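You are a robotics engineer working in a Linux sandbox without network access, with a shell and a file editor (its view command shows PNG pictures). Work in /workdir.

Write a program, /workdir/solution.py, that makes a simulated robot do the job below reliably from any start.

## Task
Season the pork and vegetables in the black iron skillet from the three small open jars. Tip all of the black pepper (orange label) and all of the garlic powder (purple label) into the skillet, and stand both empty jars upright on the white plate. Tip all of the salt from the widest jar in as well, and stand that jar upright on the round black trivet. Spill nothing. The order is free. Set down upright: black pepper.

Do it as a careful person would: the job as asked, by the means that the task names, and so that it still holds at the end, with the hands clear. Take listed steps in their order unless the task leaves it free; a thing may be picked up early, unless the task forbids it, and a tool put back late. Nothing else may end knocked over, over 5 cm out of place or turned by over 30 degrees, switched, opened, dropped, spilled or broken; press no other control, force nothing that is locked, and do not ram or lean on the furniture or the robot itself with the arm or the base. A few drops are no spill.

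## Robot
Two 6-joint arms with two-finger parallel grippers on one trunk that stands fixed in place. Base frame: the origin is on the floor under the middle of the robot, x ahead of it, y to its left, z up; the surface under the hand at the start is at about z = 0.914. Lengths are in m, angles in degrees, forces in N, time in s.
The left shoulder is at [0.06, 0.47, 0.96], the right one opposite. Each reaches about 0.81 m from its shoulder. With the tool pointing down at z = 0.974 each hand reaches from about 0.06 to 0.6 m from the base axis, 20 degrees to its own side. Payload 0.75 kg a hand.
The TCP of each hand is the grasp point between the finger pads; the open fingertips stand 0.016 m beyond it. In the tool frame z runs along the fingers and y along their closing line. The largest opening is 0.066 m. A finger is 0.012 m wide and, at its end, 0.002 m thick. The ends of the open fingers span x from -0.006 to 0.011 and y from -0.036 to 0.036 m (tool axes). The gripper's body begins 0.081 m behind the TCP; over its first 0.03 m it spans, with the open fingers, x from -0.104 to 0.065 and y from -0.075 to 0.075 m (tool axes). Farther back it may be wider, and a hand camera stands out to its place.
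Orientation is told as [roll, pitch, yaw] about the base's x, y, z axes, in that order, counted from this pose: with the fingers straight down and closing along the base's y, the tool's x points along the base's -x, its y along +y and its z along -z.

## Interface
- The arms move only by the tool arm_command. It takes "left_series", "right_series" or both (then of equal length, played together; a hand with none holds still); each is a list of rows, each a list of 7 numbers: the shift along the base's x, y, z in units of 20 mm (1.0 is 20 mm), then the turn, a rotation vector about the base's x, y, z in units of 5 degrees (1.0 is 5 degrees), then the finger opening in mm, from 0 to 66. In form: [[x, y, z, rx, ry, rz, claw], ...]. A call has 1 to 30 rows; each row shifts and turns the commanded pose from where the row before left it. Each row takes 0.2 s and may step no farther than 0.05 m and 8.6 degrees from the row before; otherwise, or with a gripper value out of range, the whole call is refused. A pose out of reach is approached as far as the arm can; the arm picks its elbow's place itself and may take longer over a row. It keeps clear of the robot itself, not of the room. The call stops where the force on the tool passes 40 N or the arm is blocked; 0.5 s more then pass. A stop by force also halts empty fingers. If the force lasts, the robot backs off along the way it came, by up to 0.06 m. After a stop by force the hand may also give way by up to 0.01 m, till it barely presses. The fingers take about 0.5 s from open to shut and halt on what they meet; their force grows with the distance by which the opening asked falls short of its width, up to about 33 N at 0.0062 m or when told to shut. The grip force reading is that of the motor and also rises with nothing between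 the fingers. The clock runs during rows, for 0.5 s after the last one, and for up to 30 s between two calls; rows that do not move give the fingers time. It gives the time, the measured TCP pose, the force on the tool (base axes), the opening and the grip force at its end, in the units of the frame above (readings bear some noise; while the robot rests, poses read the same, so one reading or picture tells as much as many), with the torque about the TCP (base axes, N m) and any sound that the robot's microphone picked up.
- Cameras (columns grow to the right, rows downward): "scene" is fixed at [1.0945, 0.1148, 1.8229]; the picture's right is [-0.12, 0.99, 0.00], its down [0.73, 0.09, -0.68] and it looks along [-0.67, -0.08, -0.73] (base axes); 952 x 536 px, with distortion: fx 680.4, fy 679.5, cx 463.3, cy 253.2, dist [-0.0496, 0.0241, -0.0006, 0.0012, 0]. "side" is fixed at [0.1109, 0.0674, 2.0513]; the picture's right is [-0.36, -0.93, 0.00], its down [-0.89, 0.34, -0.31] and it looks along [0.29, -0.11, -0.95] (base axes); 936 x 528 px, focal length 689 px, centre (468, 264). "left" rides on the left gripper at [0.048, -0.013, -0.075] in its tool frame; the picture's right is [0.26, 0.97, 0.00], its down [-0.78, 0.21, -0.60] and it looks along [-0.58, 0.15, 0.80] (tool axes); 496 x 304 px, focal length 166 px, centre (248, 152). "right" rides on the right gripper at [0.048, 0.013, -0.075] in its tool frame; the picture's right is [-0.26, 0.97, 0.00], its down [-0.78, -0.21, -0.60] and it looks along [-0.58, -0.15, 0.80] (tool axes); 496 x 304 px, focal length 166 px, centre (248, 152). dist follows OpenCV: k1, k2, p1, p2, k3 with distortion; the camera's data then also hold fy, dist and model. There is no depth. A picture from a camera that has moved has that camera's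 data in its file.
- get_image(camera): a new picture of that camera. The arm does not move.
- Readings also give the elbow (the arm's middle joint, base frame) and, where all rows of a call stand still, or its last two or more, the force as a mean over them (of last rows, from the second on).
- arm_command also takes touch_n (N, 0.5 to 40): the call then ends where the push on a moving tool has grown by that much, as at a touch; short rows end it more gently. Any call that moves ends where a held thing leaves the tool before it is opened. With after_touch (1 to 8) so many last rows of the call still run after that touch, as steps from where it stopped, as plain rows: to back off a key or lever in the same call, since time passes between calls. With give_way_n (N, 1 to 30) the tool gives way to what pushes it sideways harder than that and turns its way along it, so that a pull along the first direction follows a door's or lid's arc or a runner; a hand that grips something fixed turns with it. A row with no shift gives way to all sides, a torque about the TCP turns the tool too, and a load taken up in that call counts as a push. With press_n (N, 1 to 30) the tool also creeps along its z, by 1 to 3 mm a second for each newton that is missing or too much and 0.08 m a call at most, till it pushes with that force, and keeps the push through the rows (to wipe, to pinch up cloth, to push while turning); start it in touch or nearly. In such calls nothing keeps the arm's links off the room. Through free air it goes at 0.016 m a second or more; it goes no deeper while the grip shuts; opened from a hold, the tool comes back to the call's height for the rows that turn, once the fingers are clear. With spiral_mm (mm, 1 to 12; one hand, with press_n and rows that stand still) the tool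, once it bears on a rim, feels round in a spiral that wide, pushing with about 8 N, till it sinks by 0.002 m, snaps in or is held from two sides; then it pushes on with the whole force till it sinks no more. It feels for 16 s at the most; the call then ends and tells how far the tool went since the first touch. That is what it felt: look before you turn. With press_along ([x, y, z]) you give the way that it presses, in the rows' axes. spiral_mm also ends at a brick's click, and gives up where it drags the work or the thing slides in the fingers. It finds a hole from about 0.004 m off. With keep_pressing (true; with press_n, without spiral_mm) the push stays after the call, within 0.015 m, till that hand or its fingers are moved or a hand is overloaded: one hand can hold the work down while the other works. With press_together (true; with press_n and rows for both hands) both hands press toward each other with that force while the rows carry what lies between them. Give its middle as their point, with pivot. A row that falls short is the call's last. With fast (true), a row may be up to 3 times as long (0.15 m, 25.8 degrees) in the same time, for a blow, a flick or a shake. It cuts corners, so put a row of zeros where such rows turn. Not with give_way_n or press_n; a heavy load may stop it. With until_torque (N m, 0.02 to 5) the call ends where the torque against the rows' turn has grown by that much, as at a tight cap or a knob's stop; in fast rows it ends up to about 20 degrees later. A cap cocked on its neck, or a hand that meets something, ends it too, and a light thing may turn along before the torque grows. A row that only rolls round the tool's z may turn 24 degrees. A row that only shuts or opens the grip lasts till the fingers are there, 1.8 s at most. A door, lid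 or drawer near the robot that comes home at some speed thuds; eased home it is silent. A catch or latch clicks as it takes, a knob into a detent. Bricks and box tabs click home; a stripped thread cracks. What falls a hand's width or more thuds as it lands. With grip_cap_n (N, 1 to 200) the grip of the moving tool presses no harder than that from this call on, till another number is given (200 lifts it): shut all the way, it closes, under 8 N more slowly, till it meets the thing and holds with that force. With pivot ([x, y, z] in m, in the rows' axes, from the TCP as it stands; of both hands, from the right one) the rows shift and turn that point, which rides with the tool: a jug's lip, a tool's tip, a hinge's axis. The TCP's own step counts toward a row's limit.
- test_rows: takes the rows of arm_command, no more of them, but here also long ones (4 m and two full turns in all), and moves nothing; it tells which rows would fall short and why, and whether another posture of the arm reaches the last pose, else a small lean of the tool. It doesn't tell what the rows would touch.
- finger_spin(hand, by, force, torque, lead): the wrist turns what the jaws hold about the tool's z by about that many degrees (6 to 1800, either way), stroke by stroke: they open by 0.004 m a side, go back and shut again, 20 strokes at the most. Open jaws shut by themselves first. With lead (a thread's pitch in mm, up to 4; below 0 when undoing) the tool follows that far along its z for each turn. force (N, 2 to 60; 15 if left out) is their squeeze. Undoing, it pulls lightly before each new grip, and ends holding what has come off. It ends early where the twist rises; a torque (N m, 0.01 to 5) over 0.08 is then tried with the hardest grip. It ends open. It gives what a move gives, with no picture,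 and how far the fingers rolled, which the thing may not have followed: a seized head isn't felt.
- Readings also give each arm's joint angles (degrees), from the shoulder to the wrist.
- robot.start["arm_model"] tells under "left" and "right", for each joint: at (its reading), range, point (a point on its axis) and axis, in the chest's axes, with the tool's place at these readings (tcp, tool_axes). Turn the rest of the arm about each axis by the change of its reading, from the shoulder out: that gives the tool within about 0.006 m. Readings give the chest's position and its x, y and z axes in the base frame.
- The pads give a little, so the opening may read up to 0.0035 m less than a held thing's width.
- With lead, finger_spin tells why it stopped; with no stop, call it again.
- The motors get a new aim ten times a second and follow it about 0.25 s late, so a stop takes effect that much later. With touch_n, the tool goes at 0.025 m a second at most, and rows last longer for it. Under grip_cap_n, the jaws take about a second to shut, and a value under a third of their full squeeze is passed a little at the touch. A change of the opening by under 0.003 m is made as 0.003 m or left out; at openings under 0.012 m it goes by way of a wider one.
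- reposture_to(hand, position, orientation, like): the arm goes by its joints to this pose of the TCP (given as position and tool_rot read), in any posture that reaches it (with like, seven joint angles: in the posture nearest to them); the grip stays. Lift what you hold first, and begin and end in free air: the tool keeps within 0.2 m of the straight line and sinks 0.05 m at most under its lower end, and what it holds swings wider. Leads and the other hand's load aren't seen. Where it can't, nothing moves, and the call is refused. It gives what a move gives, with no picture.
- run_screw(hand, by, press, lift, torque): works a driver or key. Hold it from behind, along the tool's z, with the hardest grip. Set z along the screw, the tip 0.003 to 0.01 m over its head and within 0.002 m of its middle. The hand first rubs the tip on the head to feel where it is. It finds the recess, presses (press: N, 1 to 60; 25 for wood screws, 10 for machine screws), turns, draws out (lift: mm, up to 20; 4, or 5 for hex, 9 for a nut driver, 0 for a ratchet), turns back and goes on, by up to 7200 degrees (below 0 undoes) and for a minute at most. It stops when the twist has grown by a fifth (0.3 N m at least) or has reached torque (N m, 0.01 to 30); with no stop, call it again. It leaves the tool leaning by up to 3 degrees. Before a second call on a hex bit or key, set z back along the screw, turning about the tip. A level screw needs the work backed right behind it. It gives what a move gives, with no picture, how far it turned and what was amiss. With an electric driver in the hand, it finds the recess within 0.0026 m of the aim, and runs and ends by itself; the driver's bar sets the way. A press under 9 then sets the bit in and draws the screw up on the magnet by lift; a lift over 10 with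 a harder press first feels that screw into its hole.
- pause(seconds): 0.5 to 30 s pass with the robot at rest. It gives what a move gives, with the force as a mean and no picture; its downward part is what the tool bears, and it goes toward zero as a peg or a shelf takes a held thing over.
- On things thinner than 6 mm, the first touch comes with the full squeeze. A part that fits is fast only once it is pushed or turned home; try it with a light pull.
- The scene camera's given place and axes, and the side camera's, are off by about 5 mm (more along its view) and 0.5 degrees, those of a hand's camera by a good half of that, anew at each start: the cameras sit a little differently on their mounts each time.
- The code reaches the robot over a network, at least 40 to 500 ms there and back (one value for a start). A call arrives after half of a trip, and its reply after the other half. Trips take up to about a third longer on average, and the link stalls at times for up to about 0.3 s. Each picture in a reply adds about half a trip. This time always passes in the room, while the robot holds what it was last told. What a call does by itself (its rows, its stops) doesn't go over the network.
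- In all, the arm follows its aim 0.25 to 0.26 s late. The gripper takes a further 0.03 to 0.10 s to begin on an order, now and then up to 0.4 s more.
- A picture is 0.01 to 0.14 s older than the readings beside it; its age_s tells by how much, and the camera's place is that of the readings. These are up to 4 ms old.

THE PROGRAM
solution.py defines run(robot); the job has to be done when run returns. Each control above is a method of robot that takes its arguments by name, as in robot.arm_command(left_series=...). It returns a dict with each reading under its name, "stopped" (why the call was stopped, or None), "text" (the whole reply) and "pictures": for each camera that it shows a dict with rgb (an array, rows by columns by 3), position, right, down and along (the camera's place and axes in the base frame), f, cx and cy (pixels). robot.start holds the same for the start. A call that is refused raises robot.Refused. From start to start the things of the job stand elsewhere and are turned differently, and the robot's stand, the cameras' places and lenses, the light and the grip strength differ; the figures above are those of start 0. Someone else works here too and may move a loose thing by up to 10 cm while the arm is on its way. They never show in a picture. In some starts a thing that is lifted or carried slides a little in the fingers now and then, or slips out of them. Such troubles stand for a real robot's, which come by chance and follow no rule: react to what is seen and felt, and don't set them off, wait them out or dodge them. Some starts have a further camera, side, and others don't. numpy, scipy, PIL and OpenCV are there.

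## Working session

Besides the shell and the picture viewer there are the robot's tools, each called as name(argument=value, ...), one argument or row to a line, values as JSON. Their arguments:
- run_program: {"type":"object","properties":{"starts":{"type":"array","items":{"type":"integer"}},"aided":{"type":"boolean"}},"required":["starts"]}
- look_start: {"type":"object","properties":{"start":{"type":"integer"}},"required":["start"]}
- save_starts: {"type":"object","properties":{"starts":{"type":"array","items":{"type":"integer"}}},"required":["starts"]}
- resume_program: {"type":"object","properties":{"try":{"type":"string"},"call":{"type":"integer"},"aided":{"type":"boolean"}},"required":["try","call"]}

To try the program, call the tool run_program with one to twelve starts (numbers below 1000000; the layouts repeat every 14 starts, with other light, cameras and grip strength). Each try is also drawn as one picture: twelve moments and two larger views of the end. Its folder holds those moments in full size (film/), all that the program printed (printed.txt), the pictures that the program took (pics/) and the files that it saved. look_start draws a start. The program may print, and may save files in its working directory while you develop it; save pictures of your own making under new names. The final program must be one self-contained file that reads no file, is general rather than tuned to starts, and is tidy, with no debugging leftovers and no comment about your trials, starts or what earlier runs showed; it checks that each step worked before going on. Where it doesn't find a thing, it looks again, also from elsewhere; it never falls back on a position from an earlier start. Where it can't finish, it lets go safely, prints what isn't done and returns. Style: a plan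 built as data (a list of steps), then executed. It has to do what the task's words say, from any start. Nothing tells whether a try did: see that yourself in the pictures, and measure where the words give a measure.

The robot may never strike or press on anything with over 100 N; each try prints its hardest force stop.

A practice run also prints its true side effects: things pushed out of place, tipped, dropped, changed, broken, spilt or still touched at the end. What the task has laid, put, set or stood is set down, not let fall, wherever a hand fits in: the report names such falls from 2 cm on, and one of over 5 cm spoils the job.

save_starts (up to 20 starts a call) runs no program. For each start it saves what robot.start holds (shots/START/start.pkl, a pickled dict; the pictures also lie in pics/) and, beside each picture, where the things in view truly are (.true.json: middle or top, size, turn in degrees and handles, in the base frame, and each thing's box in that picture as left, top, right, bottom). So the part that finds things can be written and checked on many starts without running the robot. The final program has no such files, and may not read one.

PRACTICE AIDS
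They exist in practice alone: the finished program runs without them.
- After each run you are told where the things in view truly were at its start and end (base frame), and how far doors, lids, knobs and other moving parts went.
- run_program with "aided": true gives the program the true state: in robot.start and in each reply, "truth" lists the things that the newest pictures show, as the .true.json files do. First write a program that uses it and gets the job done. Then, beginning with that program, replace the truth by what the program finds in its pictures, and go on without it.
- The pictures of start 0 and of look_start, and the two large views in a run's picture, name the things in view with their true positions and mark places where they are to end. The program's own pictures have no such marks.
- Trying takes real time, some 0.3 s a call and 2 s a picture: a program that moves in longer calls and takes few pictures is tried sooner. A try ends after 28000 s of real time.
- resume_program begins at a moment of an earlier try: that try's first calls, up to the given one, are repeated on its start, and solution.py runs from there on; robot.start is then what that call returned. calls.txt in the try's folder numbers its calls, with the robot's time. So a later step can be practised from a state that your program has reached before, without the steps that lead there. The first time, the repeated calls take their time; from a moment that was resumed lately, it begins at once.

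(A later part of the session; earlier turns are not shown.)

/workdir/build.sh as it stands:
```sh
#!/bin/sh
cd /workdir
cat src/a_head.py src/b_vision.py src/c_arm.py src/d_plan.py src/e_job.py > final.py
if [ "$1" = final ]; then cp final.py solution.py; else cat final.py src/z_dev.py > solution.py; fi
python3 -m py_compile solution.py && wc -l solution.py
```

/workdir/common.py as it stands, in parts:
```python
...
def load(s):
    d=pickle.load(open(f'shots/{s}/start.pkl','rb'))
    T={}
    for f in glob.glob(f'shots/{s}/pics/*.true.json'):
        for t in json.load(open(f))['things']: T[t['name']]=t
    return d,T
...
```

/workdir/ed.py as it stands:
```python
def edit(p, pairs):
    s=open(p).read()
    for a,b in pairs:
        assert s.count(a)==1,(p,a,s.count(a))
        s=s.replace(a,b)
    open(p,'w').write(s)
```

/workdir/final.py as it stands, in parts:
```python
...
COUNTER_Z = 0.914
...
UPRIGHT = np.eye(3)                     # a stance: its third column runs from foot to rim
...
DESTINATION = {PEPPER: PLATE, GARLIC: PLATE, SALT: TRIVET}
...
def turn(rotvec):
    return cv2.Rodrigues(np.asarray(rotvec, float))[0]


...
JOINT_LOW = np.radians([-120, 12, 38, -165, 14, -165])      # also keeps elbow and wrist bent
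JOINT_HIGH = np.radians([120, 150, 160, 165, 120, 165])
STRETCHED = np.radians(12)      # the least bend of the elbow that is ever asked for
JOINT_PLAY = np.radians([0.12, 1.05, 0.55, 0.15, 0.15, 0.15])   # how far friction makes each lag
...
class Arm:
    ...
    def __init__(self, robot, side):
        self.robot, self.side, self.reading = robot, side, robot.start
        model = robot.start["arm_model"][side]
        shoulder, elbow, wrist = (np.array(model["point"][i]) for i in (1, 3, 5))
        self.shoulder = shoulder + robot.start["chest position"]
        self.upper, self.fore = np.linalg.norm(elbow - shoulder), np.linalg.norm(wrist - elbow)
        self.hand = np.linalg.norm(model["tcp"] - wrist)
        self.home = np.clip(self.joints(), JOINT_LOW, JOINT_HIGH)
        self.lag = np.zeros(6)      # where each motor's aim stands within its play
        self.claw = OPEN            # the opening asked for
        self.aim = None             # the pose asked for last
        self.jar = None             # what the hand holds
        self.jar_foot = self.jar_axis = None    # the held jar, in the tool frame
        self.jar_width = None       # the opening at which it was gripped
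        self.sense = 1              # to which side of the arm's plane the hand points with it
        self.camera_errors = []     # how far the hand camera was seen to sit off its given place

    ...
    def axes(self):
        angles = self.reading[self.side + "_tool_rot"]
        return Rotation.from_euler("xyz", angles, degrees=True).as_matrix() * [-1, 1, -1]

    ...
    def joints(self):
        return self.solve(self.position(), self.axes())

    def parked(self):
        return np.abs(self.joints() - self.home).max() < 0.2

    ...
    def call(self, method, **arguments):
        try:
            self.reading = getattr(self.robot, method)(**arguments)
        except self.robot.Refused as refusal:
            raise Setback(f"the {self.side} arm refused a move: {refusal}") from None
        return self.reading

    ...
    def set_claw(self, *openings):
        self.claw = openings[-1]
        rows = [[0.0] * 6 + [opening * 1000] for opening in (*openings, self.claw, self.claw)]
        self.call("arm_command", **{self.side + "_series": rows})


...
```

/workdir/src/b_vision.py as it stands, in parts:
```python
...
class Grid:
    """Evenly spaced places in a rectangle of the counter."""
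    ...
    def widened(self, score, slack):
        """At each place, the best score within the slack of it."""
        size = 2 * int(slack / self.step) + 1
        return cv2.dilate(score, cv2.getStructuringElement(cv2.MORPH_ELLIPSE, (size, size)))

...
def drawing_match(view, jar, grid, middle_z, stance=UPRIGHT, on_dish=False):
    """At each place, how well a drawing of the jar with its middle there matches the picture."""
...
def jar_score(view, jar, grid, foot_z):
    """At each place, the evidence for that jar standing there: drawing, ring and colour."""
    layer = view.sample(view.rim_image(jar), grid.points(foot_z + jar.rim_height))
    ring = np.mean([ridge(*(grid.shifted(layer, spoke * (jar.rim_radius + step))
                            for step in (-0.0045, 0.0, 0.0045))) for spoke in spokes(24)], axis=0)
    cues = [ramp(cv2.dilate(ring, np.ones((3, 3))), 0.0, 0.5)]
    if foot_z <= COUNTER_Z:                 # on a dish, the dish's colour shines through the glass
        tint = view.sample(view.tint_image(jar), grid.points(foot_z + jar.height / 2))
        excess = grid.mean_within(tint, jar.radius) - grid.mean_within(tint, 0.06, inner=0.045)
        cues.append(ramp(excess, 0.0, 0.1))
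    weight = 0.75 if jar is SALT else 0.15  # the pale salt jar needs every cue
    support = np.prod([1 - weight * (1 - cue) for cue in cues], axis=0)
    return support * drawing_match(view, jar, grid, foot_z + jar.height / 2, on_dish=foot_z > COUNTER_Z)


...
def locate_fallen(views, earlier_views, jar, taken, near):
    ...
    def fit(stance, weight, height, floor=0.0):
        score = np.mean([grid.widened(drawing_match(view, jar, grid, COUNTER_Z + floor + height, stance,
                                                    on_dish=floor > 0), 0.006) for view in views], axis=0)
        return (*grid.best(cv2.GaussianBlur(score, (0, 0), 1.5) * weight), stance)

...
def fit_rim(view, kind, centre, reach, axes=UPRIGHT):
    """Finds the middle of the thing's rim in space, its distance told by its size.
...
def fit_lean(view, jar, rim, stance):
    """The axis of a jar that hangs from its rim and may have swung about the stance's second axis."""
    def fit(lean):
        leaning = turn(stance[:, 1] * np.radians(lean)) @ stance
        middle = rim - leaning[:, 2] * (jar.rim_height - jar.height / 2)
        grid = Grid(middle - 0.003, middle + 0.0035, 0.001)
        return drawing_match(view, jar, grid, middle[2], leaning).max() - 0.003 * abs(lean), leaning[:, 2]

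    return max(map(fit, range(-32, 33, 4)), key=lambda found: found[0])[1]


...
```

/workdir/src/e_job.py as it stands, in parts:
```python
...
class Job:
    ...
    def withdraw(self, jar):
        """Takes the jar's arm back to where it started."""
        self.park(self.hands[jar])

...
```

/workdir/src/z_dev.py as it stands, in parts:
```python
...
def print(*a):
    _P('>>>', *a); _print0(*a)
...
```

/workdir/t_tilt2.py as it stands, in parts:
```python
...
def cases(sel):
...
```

```bash
cd /workdir && cat > e3.py <<'E'
from ed import edit
edit('src/c_arm.py', [
("        self.home = np.clip(self.joints(), JOINT_LOW, JOINT_HIGH)\n",
 "        self.home = FOLDED + self.joints() * [1, 0, 0, 0, 0, 1]     # turned as it is at the start\n"),
("STRETCHED = np.radians(12) ", "FOLDED = np.radians([0, 98, 80, 0, 109, 0])\nSTRETCHED = np.radians(12) "),
("self.home).max() < 0.2", "self.home).max() < 0.15"),
('''        self.claw = openings[-1]
        rows = [[0.0] * 6 + [opening * 1000] for opening in (*openings, self.claw, self.claw)]
        self.call("arm_command", **{self.side + "_series": rows})
''', '''        """Moves the fingers in stages. Each has a call: one may end early while the hand bears down."""
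        for opening in openings:
            self.claw = opening
            rows = [[0.0] * 6 + [opening * 1000]] * (3 if opening == openings[-1] else 1)
            self.call("arm_command", **{self.side + "_series": rows})
'''),
])
edit('src/e_job.py', [
("Takes the jar's arm back to where it started.", "Takes the jar's arm away from the things."),
])
E
python3 e3.py && ./build.sh && awk 'length>105' final.py | head
```

```text
1364 solution.py
                                                    on_dish=floor > 0), 0.006) for view in views], axis=0)
    standing = max(fit(UPRIGHT, room, jar.height / 2, floor)[1] for floor in (0.0, DESTINATION[jar].floor))
        return drawing_match(view, jar, grid, middle[2], leaning).max() - 0.003 * abs(lean), leaning[:, 2]
```

run_program(
  starts=[208,1,9,12],
  aided=true,
)

```text
start 208: the program ran to its end; ended at 334 s after 210 calls; force stops 0; side effects: none; picture: runs/032_start208/film.png
truly, at the start (base frame, m): coarse salt jar middle [0.613, -0.148, 0.954], turned 81.0 degrees; iron skillet middle [0.573, 0.05, 0.945], turned 0.0 degrees; trivet middle [0.429, -0.198, 0.923], turned 86.0 degrees; garlic powder jar middle [0.595, 0.268, 0.957], turned -108.0 degrees; side plate middle [0.428, 0.333, 0.924], turned -93.0 degrees; black pepper jar middle [0.594, 0.393, 0.957], turned -19.0 degrees; oven mode dial middle [0.317, -0.58, 0.812], turned to 0.0 degrees (shut 0.0, open 270.0); rice glass middle [0.49, -0.7, 0.96], turned -90.0 degrees; carrot slice middle [0.46, 0.05, 0.925], turned -90.0 degrees; smoked pork chunk middle [0.509, 0.097, 0.928], turned -90.0 degrees; smoked pork chunk middle [0.471, -0.001, 0.928], turned -90.0 degrees; onion piece middle [0.521, -0.004,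 0.925], turned -83.0 degrees; onion sliver middle [0.561, 0.069, 0.923], turned -90.0 degrees; rear left burner knob middle [0.669, -0.443, 0.925], turned to 0.0 degrees (shut 0.0, open 150.0); onion piece middle [0.539, 0.004, 0.922], turned -90.0 degrees; front left burner knob middle [0.669, -0.543, 0.925], turned to 0.0 degrees (shut 0.0, open 150.0)
truly, at the end (base frame, m): coarse salt jar middle [0.428, -0.201, 0.972], turned 78.0 degrees; iron skillet middle [0.573, 0.05, 0.945], turned 0.0 degrees; trivet middle [0.429, -0.198, 0.923], turned 86.0 degrees; garlic powder jar middle [0.459, 0.314, 0.963], turned -107.0 degrees; side plate middle [0.428, 0.333, 0.924], turned -93.0 degrees; black pepper jar middle [0.398, 0.349, 0.963], turned -31.0 degrees; oven mode dial middle [0.317, -0.58, 0.812], turned to 0.0 degrees (shut 0.0, open 270.0); rice glass middle [0.49, -0.7, 0.96], turned -90.0 degrees; carrot slice middle [0.46, 0.05, 0.925], turned -90.0 degrees; smoked pork chunk middle [0.509, 0.097, 0.928], turned -90.0 degrees; rear left burner knob middle [0.669, -0.443, 0.925], turned to 0.0 degrees (shut 0.0, open 150.0); front left burner knob middle [0.669, -0.543, 0.925], turned to 0.0 degrees (shut 0.0, open 150.0); smoked pork chunk middle [0.471, -0.001, 0.928], turned -90.0 degrees
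truly, parts that move: oven mode dial turns from 0 (shut) to 270 (open) degrees: 0 at the start, 0 to 0 on the way, 0 at the end; rear left burner knob turns from 0 (shut) to 150 (open) degrees: 0 at the start, 0 to 0 on the way, 0 at the end; front left burner knob turns from 0 (shut) to 150 (open) degrees: 0 at the start, 0 to 0 on the way, 0 at the end; top drawer slides from 0 (shut) to 475 (open) mm: 0 at the start, 0 to 0 on the way, 0 at the end; pepper mill crank turns from 0 (shut) to 360 (open) degrees: 0 at the start, 0 to 0 on the way, 0 at the end
All three jars are emptied and stand in place.

start 1: the program ran to its end; ended at 316 s after 212 calls; force stops 0; side effects: none; picture: runs/032_start1/film.png
truly, at the start (base frame, m): coarse salt jar middle [0.706, -0.247, 0.954], turned 25.0 degrees; iron skillet middle [0.673, 0.05, 0.945], turned 0.0 degrees; trivet middle [0.545, -0.298, 0.923], turned -97.0 degrees; garlic powder jar middle [0.698, 0.223, 0.957], turned -155.0 degrees; side plate middle [0.547, 0.311, 0.924], turned -4.0 degrees; black pepper jar middle [0.694, 0.401, 0.957], turned 158.0 degrees; oven mode dial middle [0.417, -0.58, 0.812], turned to 0.0 degrees (shut 0.0, open 270.0); carrot slice middle [0.56, 0.05, 0.925], turned -90.0 degrees; rice glass middle [0.59, -0.7, 0.96], turned -90.0 degrees; smoked pork chunk middle [0.609, 0.097, 0.928], turned -90.0 degrees; smoked pork chunk middle [0.571, -0.001, 0.928], turned -90.0 degrees
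truly, at the end (base frame, m): coarse salt jar middle [0.552, -0.298, 0.972], turned 28.0 degrees; iron skillet middle [0.673, 0.05, 0.945], turned 0.0 degrees; trivet middle [0.545, -0.298, 0.923], turned -97.0 degrees; garlic powder jar middle [0.589, 0.31, 0.963], turned -152.0 degrees; side plate middle [0.547, 0.311, 0.924], turned -4.0 degrees; black pepper jar middle [0.522, 0.327, 0.963], turned 147.0 degrees; oven mode dial middle [0.417, -0.58, 0.812], turned to 0.0 degrees (shut 0.0, open 270.0); rice glass middle [0.59, -0.7, 0.96], turned -90.0 degrees
truly, parts that move: oven mode dial turns from 0 (shut) to 270 (open) degrees: 0 at the start, 0 to 0 on the way, 0 at the end; top drawer slides from 0 (shut) to 475 (open) mm: 0 at the start, 0 to 0 on the way, 0 at the end; rear left burner knob turns from 0 (shut) to 150 (open) degrees: 0 at the start, 0 to 0 on the way, 0 at the end; front left burner knob turns from 0 (shut) to 150 (open) degrees: 0 at the start, 0 to 0 on the way, 0 at the end; pepper mill crank turns from 0 (shut) to 360 (open) degrees: 0 at the start, 0 to 0 on the way, 0 at the end
All three jars are emptied and stand in place.

start 9: the program ran to its end; ended at 304 s after 209 calls; force stops 0; side effects: none; picture: runs/032_start9/film.png
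truly, at the start (base frame, m): coarse salt jar middle [0.651, -0.256, 0.954], turned -2.0 degrees; iron skillet middle [0.623, 0.0, 0.945], turned 0.0 degrees; trivet middle [0.488, -0.291, 0.923], turned 81.0 degrees; garlic powder jar middle [0.657, 0.188, 0.957], turned 132.0 degrees; side plate middle [0.492, 0.27, 0.924], turned 4.0 degrees; black pepper jar middle [0.658, 0.434, 0.957], turned 23.0 degrees; oven mode dial middle [0.367, -0.63, 0.812], turned to 0.0 degrees (shut 0.0, open 270.0); carrot slice middle [0.51, 0.0, 0.925], turned -90.0 degrees; rice glass middle [0.54, -0.75, 0.96], turned -90.0 degrees; smoked pork chunk middle [0.559, 0.047, 0.928], turned -90.0 degrees; smoked pork chunk middle [0.521, -0.051, 0.928], turned -90.0 degrees
truly, at the end (base frame, m): coarse salt jar middle [0.493, -0.29, 0.972], turned -28.0 degrees; iron skillet middle [0.623, 0.0, 0.945], turned 0.0 degrees; trivet middle [0.488, -0.291, 0.923], turned 81.0 degrees; garlic powder jar middle [0.528, 0.252, 0.963], turned 134.0 degrees; side plate middle [0.492, 0.27, 0.924], turned 4.0 degrees; black pepper jar middle [0.466, 0.289, 0.963], turned 2.0 degrees; oven mode dial middle [0.367, -0.63, 0.812], turned to 0.0 degrees (shut 0.0, open 270.0); rice glass middle [0.54, -0.75, 0.96], turned -90.0 degrees
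truly, parts that move: oven mode dial turns from 0 (shut) to 270 (open) degrees: 0 at the start, 0 to 0 on the way, 0 at the end; rear left burner knob turns from 0 (shut) to 150 (open) degrees: 0 at the start, 0 to 0 on the way, 0 at the end; pepper mill crank turns from 0 (shut) to 360 (open) degrees: 0 at the start, 0 to 0 on the way, 0 at the end; top drawer slides from 0 (shut) to 475 (open) mm: 0 at the start, 0 to 0 on the way, 0 at the end; front left burner knob turns from 0 (shut) to 150 (open) degrees: 0 at the start, 0 to 0 on the way, 0 at the end
All three jars are emptied and stand in place.

start 12: the program ran to its end; ended at 623 s after 269 calls; force stops 0; side effects: pepper jar tipped; pepper jar was dropped, not set down; something was spilt; picture: runs/032_start12/film.png
truly, at the start (base frame, m): coarse salt jar middle [0.613, -0.148, 0.954], turned 81.0 degrees; iron skillet middle [0.573, 0.05, 0.945], turned 0.0 degrees; trivet middle [0.429, -0.198, 0.923], turned 86.0 degrees; garlic powder jar middle [0.595, 0.268, 0.957], turned -108.0 degrees; side plate middle [0.428, 0.333, 0.924], turned -93.0 degrees; black pepper jar middle [0.594, 0.393, 0.957], turned -19.0 degrees; oven mode dial middle [0.317, -0.58, 0.812], turned to 0.0 degrees (shut 0.0, open 270.0); rice glass middle [0.49, -0.7, 0.96], turned -90.0 degrees; carrot slice middle [0.46, 0.05, 0.925], turned -90.0 degrees; smoked pork chunk middle [0.509, 0.097, 0.928], turned -90.0 degrees; smoked pork chunk middle [0.471, -0.001, 0.928], turned -90.0 degrees; onion sliver middle [0.561, 0.069, 0.923], turned -90.0 degrees; rear left burner knob middle [0.669, -0.443, 0.925], turned to 0.0 degrees (shut 0.0, open 150.0); onion piece middle [0.521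, -0.004, 0.925], turned -83.0 degrees; front left burner knob middle [0.669, -0.543, 0.925], turned to 0.0 degrees (shut 0.0, open 150.0); onion piece middle [0.539, 0.004, 0.922], turned -90.0 degrees
truly, at the end (base frame, m): coarse salt jar middle [0.428, -0.2, 0.972], turned 72.0 degrees; iron skillet middle [0.573, 0.05, 0.945], turned 0.0 degrees; trivet middle [0.429, -0.198, 0.923], turned 86.0 degrees; garlic powder jar middle [0.462, 0.312, 0.963], turned -108.0 degrees; side plate middle [0.428, 0.333, 0.924], turned -93.0 degrees; black pepper jar middle [0.587, 0.242, 0.934], turned -21.0 degrees; oven mode dial middle [0.317, -0.58, 0.812], turned to 0.0 degrees (shut 0.0, open 270.0); rice glass middle [0.49, -0.7, 0.96], turned -90.0 degrees; carrot slice middle [0.46, 0.05, 0.925], turned -90.0 degrees; smoked pork chunk middle [0.509, 0.097, 0.928], turned -90.0 degrees; rear left burner knob middle [0.669, -0.443, 0.925], turned to 0.0 degrees (shut 0.0, open 150.0); front left burner knob middle [0.669, -0.543, 0.925], turned to 0.0 degrees (shut 0.0, open 150.0)
truly, parts that move: oven mode dial turns from 0 (shut) to 270 (open) degrees: 0 at the start, 0 to 0 on the way, 0 at the end; rear left burner knob turns from 0 (shut) to 150 (open) degrees: 0 at the start, 0 to 0 on the way, 0 at the end; front left burner knob turns from 0 (shut) to 150 (open) degrees: 0 at the start, 0 to 0 on the way, 0 at the end; top drawer slides from 0 (shut) to 475 (open) mm: 0 at the start, 0 to 0 on the way, 0 at the end; pepper mill crank turns from 0 (shut) to 360 (open) degrees: 0 at the start, 0 to 0 on the way, 0 at the end
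tip, black pepper jar: the black pepper jar slipped out of the fingers
retrieve, black pepper jar: the black pepper jar lies where the hand cannot get at it
take, black pepper jar: the black pepper jar is not where it was
retrieve, black pepper jar: the black pepper jar lies where the hand cannot get at it
take, black pepper jar: the hand camera does not see the black pepper jar in its place
retrieve, black pepper jar: the black pepper jar lies where the hand cannot get at it
take, black pepper jar: the hand camera does not see the black pepper jar in its place
retrieve, black pepper jar: the black pepper jar lies where the hand cannot get at it
take, black pepper jar: the hand camera does not see the black pepper jar in its place
take, salt jar: the salt jar has slid in the fingers
Not done: the black pepper jar is not emptied; the black pepper jar does not stand on the plate
```

```bash
cd /workdir && grep -n ">>>" runs/032_start12/out.txt | head -3; n=$(grep -n ">>>" runs/032_start12/out.txt | head -1 | cut -d: -f1); sed -n "$((n-24)),$((n+6))p" runs/032_start12/out.txt | cut -c1-200; grep -n -B12 -A3 "has slid" runs/032_start12/out.txt | cut -c1-170 | tail -16
```

```text
146:>>> tip, black pepper jar: the black pepper jar slipped out of the fingers
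152:>>> retrieve, black pepper jar: the black pepper jar lies where the hand cannot get at it
163:>>> take, black pepper jar: the black pepper jar is not where it was
84 take/close_on/sight/look pic left
      fit black pepper jar s0.62 shift [0. 1. 0.] err [ 2.1  0.  -1. ]
85 take/close_on/move/follow t183.7 l 2 d [19.8 -4.  -8.6] at [0.5631 0.4113 1.0014] F [-12.8, 1.0, -0.9] w 0.0657 
86 take/close_on/move/follow t184.9 l 1 d [ -5.9  -0.7 -10.1] at [0.561  0.4109 0.9961] F [-2.3, 0.2, 3.7] w 0.0657 
87 take/close_on/move/follow t186.1 l 1 d [ 5.5 -0.9 11.3] at [0.563  0.4086 1.0014] F [-14.9, -1.4, -2.6] w 0.0657 
88 take/close_on/move/follow t187.2 l 1 d [-5.4  1.4 -4.2] at [0.5608 0.4102 0.9946] F [9.3, 1.0, 2.9] w 0.0657 
89 take/close_on/sight/look pic left
      fit black pepper jar s0.62 shift [-0.4  0.6  0.8] err [ 1.7  0.7 -0.2]
90 take/close_on/move/follow t190.7 l 8 d [ 41.4 -18.1 -41.3] at [0.5966 0.3927 0.9562] F [-14.0, 1.5, 1.1] w 0.0657 
91 take/close_on/move/follow t191.8 l 1 d [ 0.7  0.6 -4. ] at [0.5983 0.3932 0.9524] F [-13.0, 0.7, 1.1] w 0.0657 
92 take/close_on/sight/look pic left
      fit black pepper jar s0.70 shift [-0.8  1.5  1. ] err [0.9 2.1 0.8]
93 take/close_on/set_claw t194.0 l 1 d [0. 0. 0.] at [0.5991 0.3927 0.9523] F [-10.6, 1.6, 2.0] w 0.0458 
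94 take/close_on/set_claw t195.4 l 1 d [0. 0. 0.] at [0.5988 0.3923 0.9524] F [-15.0, 0.2, -1.2] w 0.0397 
95 take/close_on/set_claw t197.1 l 3 d [0. 0. 0.] at [0.5995 0.3925 0.9523] F [-6.0, 0.8, 3.3] w 0.0361 
96 take/rise/move/follow t200.7 l 13 d [ -3.8   0.  137.3] at [0.6011 0.3924 1.0656] F [3.7, 0.0, -8.5] w 0.0361 
      TRUE black pepper jar [0.597, 0.394, 1.07] tilt 1
97 take/watch_grip/look pic left
      fit black pepper jar s0.72 shift [0.9 0.5 9. ] err [0.3 1.  2.1]
      grip ok height 36.6 true 38.6 foot [-27.2523  -0.      24.857 ]
98 tip/need/update_map/fixed_views pic scene
99 tip/need/update_map/fixed_views pic side
100 tip/hover/swing/follow t208.3 l 19 d [-102.5 -329.1  -16.4] at [0.5426 0.141  1.0717] F [5.0, -3.5, 2.8] w 0.0 stopped in row 15 (left hand): the held thing left the tool; the commanded pose is no
      TRUE black pepper jar [0.587, 0.242, 0.934] tilt 90
>>> tip, black pepper jar: the black pepper jar slipped out of the fingers
101 recover/set_claw t210.7 l 3 d [0. 0. 0.] at [0.5426 0.1411 1.0716] F [0.5, -0.1, -0.3] w 0.0657 
102 retrieve/park/follow t217.7 l 30 d [-294.8  120.7   85.3] at [0.2517 0.2585 1.1634] F [10.2, -9.5, 8.0] w 0.0657 
103 retrieve/park/follow t220.2 l 8 d [-36.2  34.    7.6] at [0.2141 0.2929 1.1724] F [8.1, -7.9, 8.2] w 0.0657 
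104 retrieve/fixed_views pic scene
105 retrieve/fixed_views pic side
>>> retrieve, black pepper jar: the black pepper jar lies where the hand cannot get at it
239-162 take/close_on/move/follow t413.4 r 8 d [ 22.   33.9 -50.2] at [ 0.6161 -0.1431  0.9388] F [-18.9, -9.1, 0.2] w 0.0659 
240-163 take/close_on/sight/look pic right
241-      fit salt jar s0.79 shift [ 1.7 -0.3 -0.8] err [ 4.5  4.  -8.2]
242-164 take/close_on/set_claw t415.6 r 1 d [0. 0. 0.] at [ 0.6162 -0.1424  0.9391] F [-13.3, -7.5, 0.7] w 0.06 
243-165 take/close_on/set_claw t416.9 r 1 d [0. 0. 0.] at [ 0.6165 -0.1423  0.9391] F [-12.5, -7.1, 0.7] w 0.054 
244-166 take/close_on/set_claw t418.8 r 3 d [0. 0. 0.] at [ 0.6177 -0.1419  0.9391] F [-8.8, -5.1, 1.7] w 0.0496 
245-      TRUE coarse salt jar [0.612, -0.146, 0.954] tilt 0
246-167 take/rise/move/follow t422.7 r 15 d [-27.8 -18.8 153.5] at [ 0.5979 -0.1567  1.0638] F [2.1, 1.7, -8.5] w 0.0473 
247-      TRUE coarse salt jar [0.591, -0.161, 1.05] tilt 0
248-168 take/watch_grip/look pic right
249-      fit salt jar s0.65 shift [-1.4  0.2  2.3] err [  5.4   4.5 -14.9]
250-      grip ok height 63.0 true 53.8 foot [-40.4126   0.      48.3303]
251:>>> take, salt jar: the salt jar has slid in the fingers
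252-169 put_back/update_map/fixed_views pic scene
253-      TRUE coarse salt jar [0.592, -0.162, 1.052] tilt 0
254-170 put_back/update_map/fixed_views pic side
```

```bash
cd /workdir && cat > t_tilt4.py <<'E'
from t_tilt2 import *
from collections import defaultdict
R=defaultdict(list)
leans=list(range(-32,33,4))
for d in sorted(glob.glob('runs/01[6-9]*')+glob.glob('runs/02[013]*')+glob.glob('runs/032*')):
    try: L=pickle.load(open(d+'/log.pkl','rb'))
    except Exception: continue
    idx={i:(t,r['line']) for i,(t,r) in enumerate(L) if 'line' in r and i<300}; del L
    for n,a,v,jar,x in cases([(d[5:],idx)]):
        t,(name,foot,axis)=idx[int(n.split(':')[1])]
        across=a.axes()[:,1]; st=np.column_stack([np.cross(across,axis),across,axis])
        rim,s=fit_rim(v,jar,foot+axis*jar.rim_height,(0.01,0.006,0.012),st)
        if s<0.33: continue
        for empty in ((False,True) if t.startswith('stand') else (False,)):
            sc=[]
            for lean in leans:
                le=turn(st[:,1]*np.radians(lean))@st; m=rim-le[:,2]*(jar.rim_height-jar.height/2)
                sc.append(drawing_match(v,jar,Grid(m-0.003,m+0.0035,0.001),m[2],le,empty).max())
            R[t[:5],jar.name[:4],empty].append((sc,x['tilt']))
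pickle.dump(dict(R),open('lean.pkl','wb'))
for k,v in sorted(R.items()):
    for pr in (0.003,0.006):
        print(k,pr,' '.join(str(leans[int(np.argmax(np.array(sc)-pr*np.abs(leans)))]) for sc,t in v))
E
timeout 570 python3 t_tilt4.py
```

```text
(no output)
```

```bash
cd /workdir && ls -la lean.pkl; python3 -c "
import pickle
R=pickle.load(open('lean.pkl','rb')); print({k:len(v) for k,v in R.items()})
L=pickle.load(open('runs/023_start9/log.pkl','rb')); print([i for i,(t,r) in enumerate(L) if 'line' in r])"
```

```text
ls: cannot access 'lean.pkl': No such file or directory
Traceback (most recent call last):
  File "<string>", line 3, in <module>
    R=pickle.load(open('lean.pkl','rb')); print({k:len(v) for k,v in R.items()})
                  ~~~~^^^^^^^^^^^^^^^^^
FileNotFoundError: [Errno 2] No such file or directory: 'lean.pkl'
```

```bash
cd /workdir && sed -i "s#sorted(glob.glob('runs/01\[6-9\]\*')+glob.glob('runs/02\[013\]\*')+glob.glob('runs/032\*'))#sorted(glob.glob('runs/018*')+glob.glob('runs/02[13]*')+glob.glob('runs/032*'))#; s/^    idx=/    print(d,time.process_time(),flush=True); idx=/" t_tilt4.py && OMP_NUM_THREADS=1 OPENBLAS_NUM_THREADS=1 timeout 560 python3 t_tilt4.py 2>&1 | tail -40
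```

```text
runs/018_start10 0.502663034
runs/018_start2 31.458244608
runs/018_start3 64.906967745
runs/018_start4 92.700268893
runs/018_start5 117.334733687
runs/018_start6 145.237014844
runs/018_start8 170.758910112
runs/018_start9 202.272237349
runs/021_start11 242.942982208
runs/023_start13 252.154159617
runs/023_start2 279.650462793
runs/023_start5 306.710402049
runs/023_start9 334.959844956
runs/032_start1 366.350855232
runs/032_start12 394.990392246
runs/032_start208 418.681431779
runs/032_start9 444.289337637
('retri', 'blac', False) 0.003 4
('retri', 'blac', False) 0.006 0
('retri', 'garl', False) 0.003 0
('retri', 'garl', False) 0.006 0
('stand', 'blac', False) 0.003 0 0 0 0 0 0 0 0 0 0 0 0 0 0 0
('stand', 'blac', False) 0.006 0 0 0 0 0 0 0 0 0 0 0 0 0 0 0
('stand', 'blac', True) 0.003 0 0 0 0 0 0 0 0 0 4 0 0 0 4 4
('stand', 'blac', True) 0.006 0 0 0 0 0 0 0 0 0 0 0 0 0 0 0
('stand', 'garl', False) 0.003 0 0 0 0 0 0 0 0 0 0 0 0 0 0 0 0 0
('stand', 'garl', False) 0.006 0 0 0 0 0 0 0 0 0 0 0 0 0 0 0 0 0
('stand', 'garl', True) 0.003 0 0 0 4 0 0 0 0 0 0 0 0 0 0 0 0 0
('stand', 'garl', True) 0.006 0 0 0 0 0 0 0 0 0 0 0 0 0 0 0 0 0
('stand', 'salt', False) 0.003 -4 -4 0 0 0 -4 4 12 0 0 0 0 0 0 0 0
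('stand', 'salt', False) 0.006 0 0 0 0 0 0 4 12 0 0 0 0 0 0 0 0
('stand', 'salt', True) 0.003 -12 0 0 0 0 -12 -8 -4 0 0 0 0 0 0 0 0
('stand', 'salt', True) 0.006 -8 0 0 0 0 0 0 0 0 0 0 0 0 0 0 0
('take/', 'blac', False) 0.003 0 0 -4 0 0 0 0 0 0 0 0 0 0 0 0
('take/', 'blac', False) 0.006 0 0 0 0 0 0 0 0 0 0 0 0 0 0 0
('take/', 'garl', False) 0.003 0 0 0 4 0 0 0 0 0 0 0 0 0 0 0 0
('take/', 'garl', False) 0.006 0 0 0 4 0 0 0 0 0 0 0 0 0 0 0 0
('take/', 'salt', False) 0.003 0 -4 0 4 8 0 0 4 4 -4 0 4 0 4 0 0 0 0
('take/', 'salt', False) 0.006 0 -4 0 4 8 0 0 4 0 0 0 4 0 4 0 0 0 0
```

```bash
cd /workdir && cat > e4.py <<'E'
from ed import edit
edit('src/b_vision.py', [
("""        score = np.mean([grid.widened(drawing_match(view, jar, grid, COUNTER_Z + floor + height, stance,
                                                    on_dish=floor > 0), 0.006) for view in views], axis=0)
""", """        matches = [drawing_match(view, jar, grid, COUNTER_Z + floor + height, stance, floor > 0)
                   for view in views]
        score = np.mean([grid.widened(match, 0.006) for match in matches], axis=0)
"""),
("""    standing = max(fit(UPRIGHT, room, jar.height / 2, floor)[1] for floor in (0.0, DESTINATION[jar].floor))
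""", """    standing = max(fit(UPRIGHT, room, jar.height / 2, floor)[1]
                   for floor in (0.0, DESTINATION[jar].floor))
"""),
('''    def fit(lean):
        leaning = turn(stance[:, 1] * np.radians(lean)) @ stance
        middle = rim - leaning[:, 2] * (jar.rim_height - jar.height / 2)
        grid = Grid(middle - 0.003, middle + 0.0035, 0.001)
        return drawing_match(view, jar, grid, middle[2], leaning).max() - 0.003 * abs(lean), leaning[:, 2]

    return max(map(fit, range(-32, 33, 4)), key=lambda found: found[0])[1]
''', '''    def leaning(angle):
        return turn(stance[:, 1] * np.radians(angle)) @ stance

    def evidence(angle):
        middle = rim - leaning(angle)[:, 2] * (jar.rim_height - jar.height / 2)
        grid = Grid(middle - 0.003, middle + 0.0035, 0.001)
        return drawing_match(view, jar, grid, middle[2], leaning(angle)).max() - 0.003 * abs(angle)

    return leaning(max(range(-32, 33, 4), key=evidence))[:, 2]
'''),
("drawing_match(view, jar, grid, foot_z + jar.height / 2, on_dish=foot_z > COUNTER_Z)", "drawing_match(view, jar, grid, foot_z + jar.height / 2, on_dish=foot_z > COUNTER_Z)"),
])
E
python3 e4.py && ./build.sh final && awk 'length>105' final.py; python3 -m pyflakes final.py 2>&1 | head; diff sol_v1.py final.py; cp final.py sol_v2.py
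```

```text
1294 solution.py
python3.13: No module named pyflakes
257c257
<     if stance is not UPRIGHT:       # the light from above then falls on the label, not on the ring
---
>     if stance[2, 2] < 0.5:          # the light from above then falls on the label, not on the ring
277c277
< def drawing_match(view, jar, grid, ground_z, stance=UPRIGHT):
---
> def drawing_match(view, jar, grid, middle_z, stance=UPRIGHT, on_dish=False):
280d279
<     middle_z = ground_z + (jar.height / 2 if stance is UPRIGHT else jar.radius)
308c307
<             for drawing in draw_jar(view, jar, foot, stance, ground_z > COUNTER_Z, corner, size):
---
>             for drawing in draw_jar(view, jar, foot, stance, on_dish, corner, size):
332c331
<     return support * drawing_match(view, jar, grid, foot_z)
---
>     return support * drawing_match(view, jar, grid, foot_z + jar.height / 2, on_dish=foot_z > COUNTER_Z)
407,409c406,409
<     def fit(stance, weight, ground_z=COUNTER_Z):
<         score = np.mean([grid.widened(drawing_match(view, jar, grid, ground_z, stance), 0.006)
<                          for view in views], axis=0)
---
>     def fit(stance, weight, height, floor=0.0):
>         matches = [drawing_match(view, jar, grid, COUNTER_Z + floor + height, stance, floor > 0)
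>                    for view in views]
>         score = np.mean([grid.widened(match, 0.006) for match in matches], axis=0)
412c412
<     fits = [fit(lying(azimuth), room * novelty) for azimuth in range(0, 360, 10)]
---
>     fits = [fit(lying(azimuth), room * novelty, jar.radius) for azimuth in range(0, 360, 10)]
414c414,415
<     standing = max(fit(UPRIGHT, room, COUNTER_Z + floor)[1] for floor in (0.0, DESTINATION[jar].floor))
---
>     standing = max(fit(UPRIGHT, room, jar.height / 2, floor)[1]
>                    for floor in (0.0, DESTINATION[jar].floor))
446a448,460
> def fit_lean(view, jar, rim, stance):
>     """The axis of a jar that hangs from its rim and may have swung about the stance's second axis."""
>     def leaning(angle):
>         return turn(stance[:, 1] * np.radians(angle)) @ stance
> 
>     def evidence(angle):
>         middle = rim - leaning(angle)[:, 2] * (jar.rim_height - jar.height / 2)
>         grid = Grid(middle - 0.003, middle + 0.0035, 0.001)
>         return drawing_match(view, jar, grid, middle[2], leaning(angle)).max() - 0.003 * abs(angle)
> 
>     return leaning(max(range(-32, 33, 4), key=evidence))[:, 2]
> 
> 
462a477
> FOLDED = np.radians([0, 98, 80, 0, 109, 0])
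525c540
<         self.home = self.joints()
---
>         self.home = FOLDED + self.joints() * [1, 0, 0, 0, 0, 1]     # turned as it is at the start
556c571
<         return np.abs(self.joints() - self.home).max() < 0.1
---
>         return np.abs(self.joints() - self.home).max() < 0.15
693c708
<         if (np.linalg.norm(self.position() - position) > 0.04
---
>         if (np.linalg.norm(self.position() - position) > 0.06
708,710c723,727
<         self.claw = openings[-1]
<         rows = [[0.0] * 6 + [opening * 1000] for opening in (*openings, self.claw, self.claw)]
<         self.call("arm_command", **{self.side + "_series": rows})
---
>         """Moves the fingers in stages. Each has a call: one may end early while the hand bears down."""
>         for opening in openings:
>             self.claw = opening
>             rows = [[0.0] * 6 + [opening * 1000]] * (3 if opening == openings[-1] else 1)
>             self.call("arm_command", **{self.side + "_series": rows})
1013,1014c1030,1031
<         """Learns from the hand camera how the jar sits in the fingers."""
<         jar = arm.jar
---
>         """Learns from the hand camera how the jar sits in the fingers; by its neck it may hang askew."""
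>         jar, view = arm.jar, arm.look()
1017,1020c1034,1040
<         ring_axes = np.column_stack([np.cross(across, axis), across, axis])
<         rim, score = fit_rim(arm.look(), jar, foot + axis * (jar.rim_height - 0.008),
<                              (0.015, 0.006, 0.02), ring_axes)
<         if score > 0.33 and not arm.holds_neck():
---
>         stance = np.column_stack([np.cross(across, axis), across, axis])
>         rim, score = fit_rim(view, jar, foot + axis * (jar.rim_height - 0.008),
>                              (0.022 if arm.holds_neck() else 0.015, 0.006, 0.02), stance)
>         if score > 0.33 and arm.holds_neck():
>             arm.jar_axis = arm.axes().T @ fit_lean(view, jar, rim, stance)
>             arm.feel_jar()
>         elif score > 0.33:
1195c1215
<         """Takes the jar's arm back to where it started."""
---
>         """Takes the jar's arm away from the things."""
```

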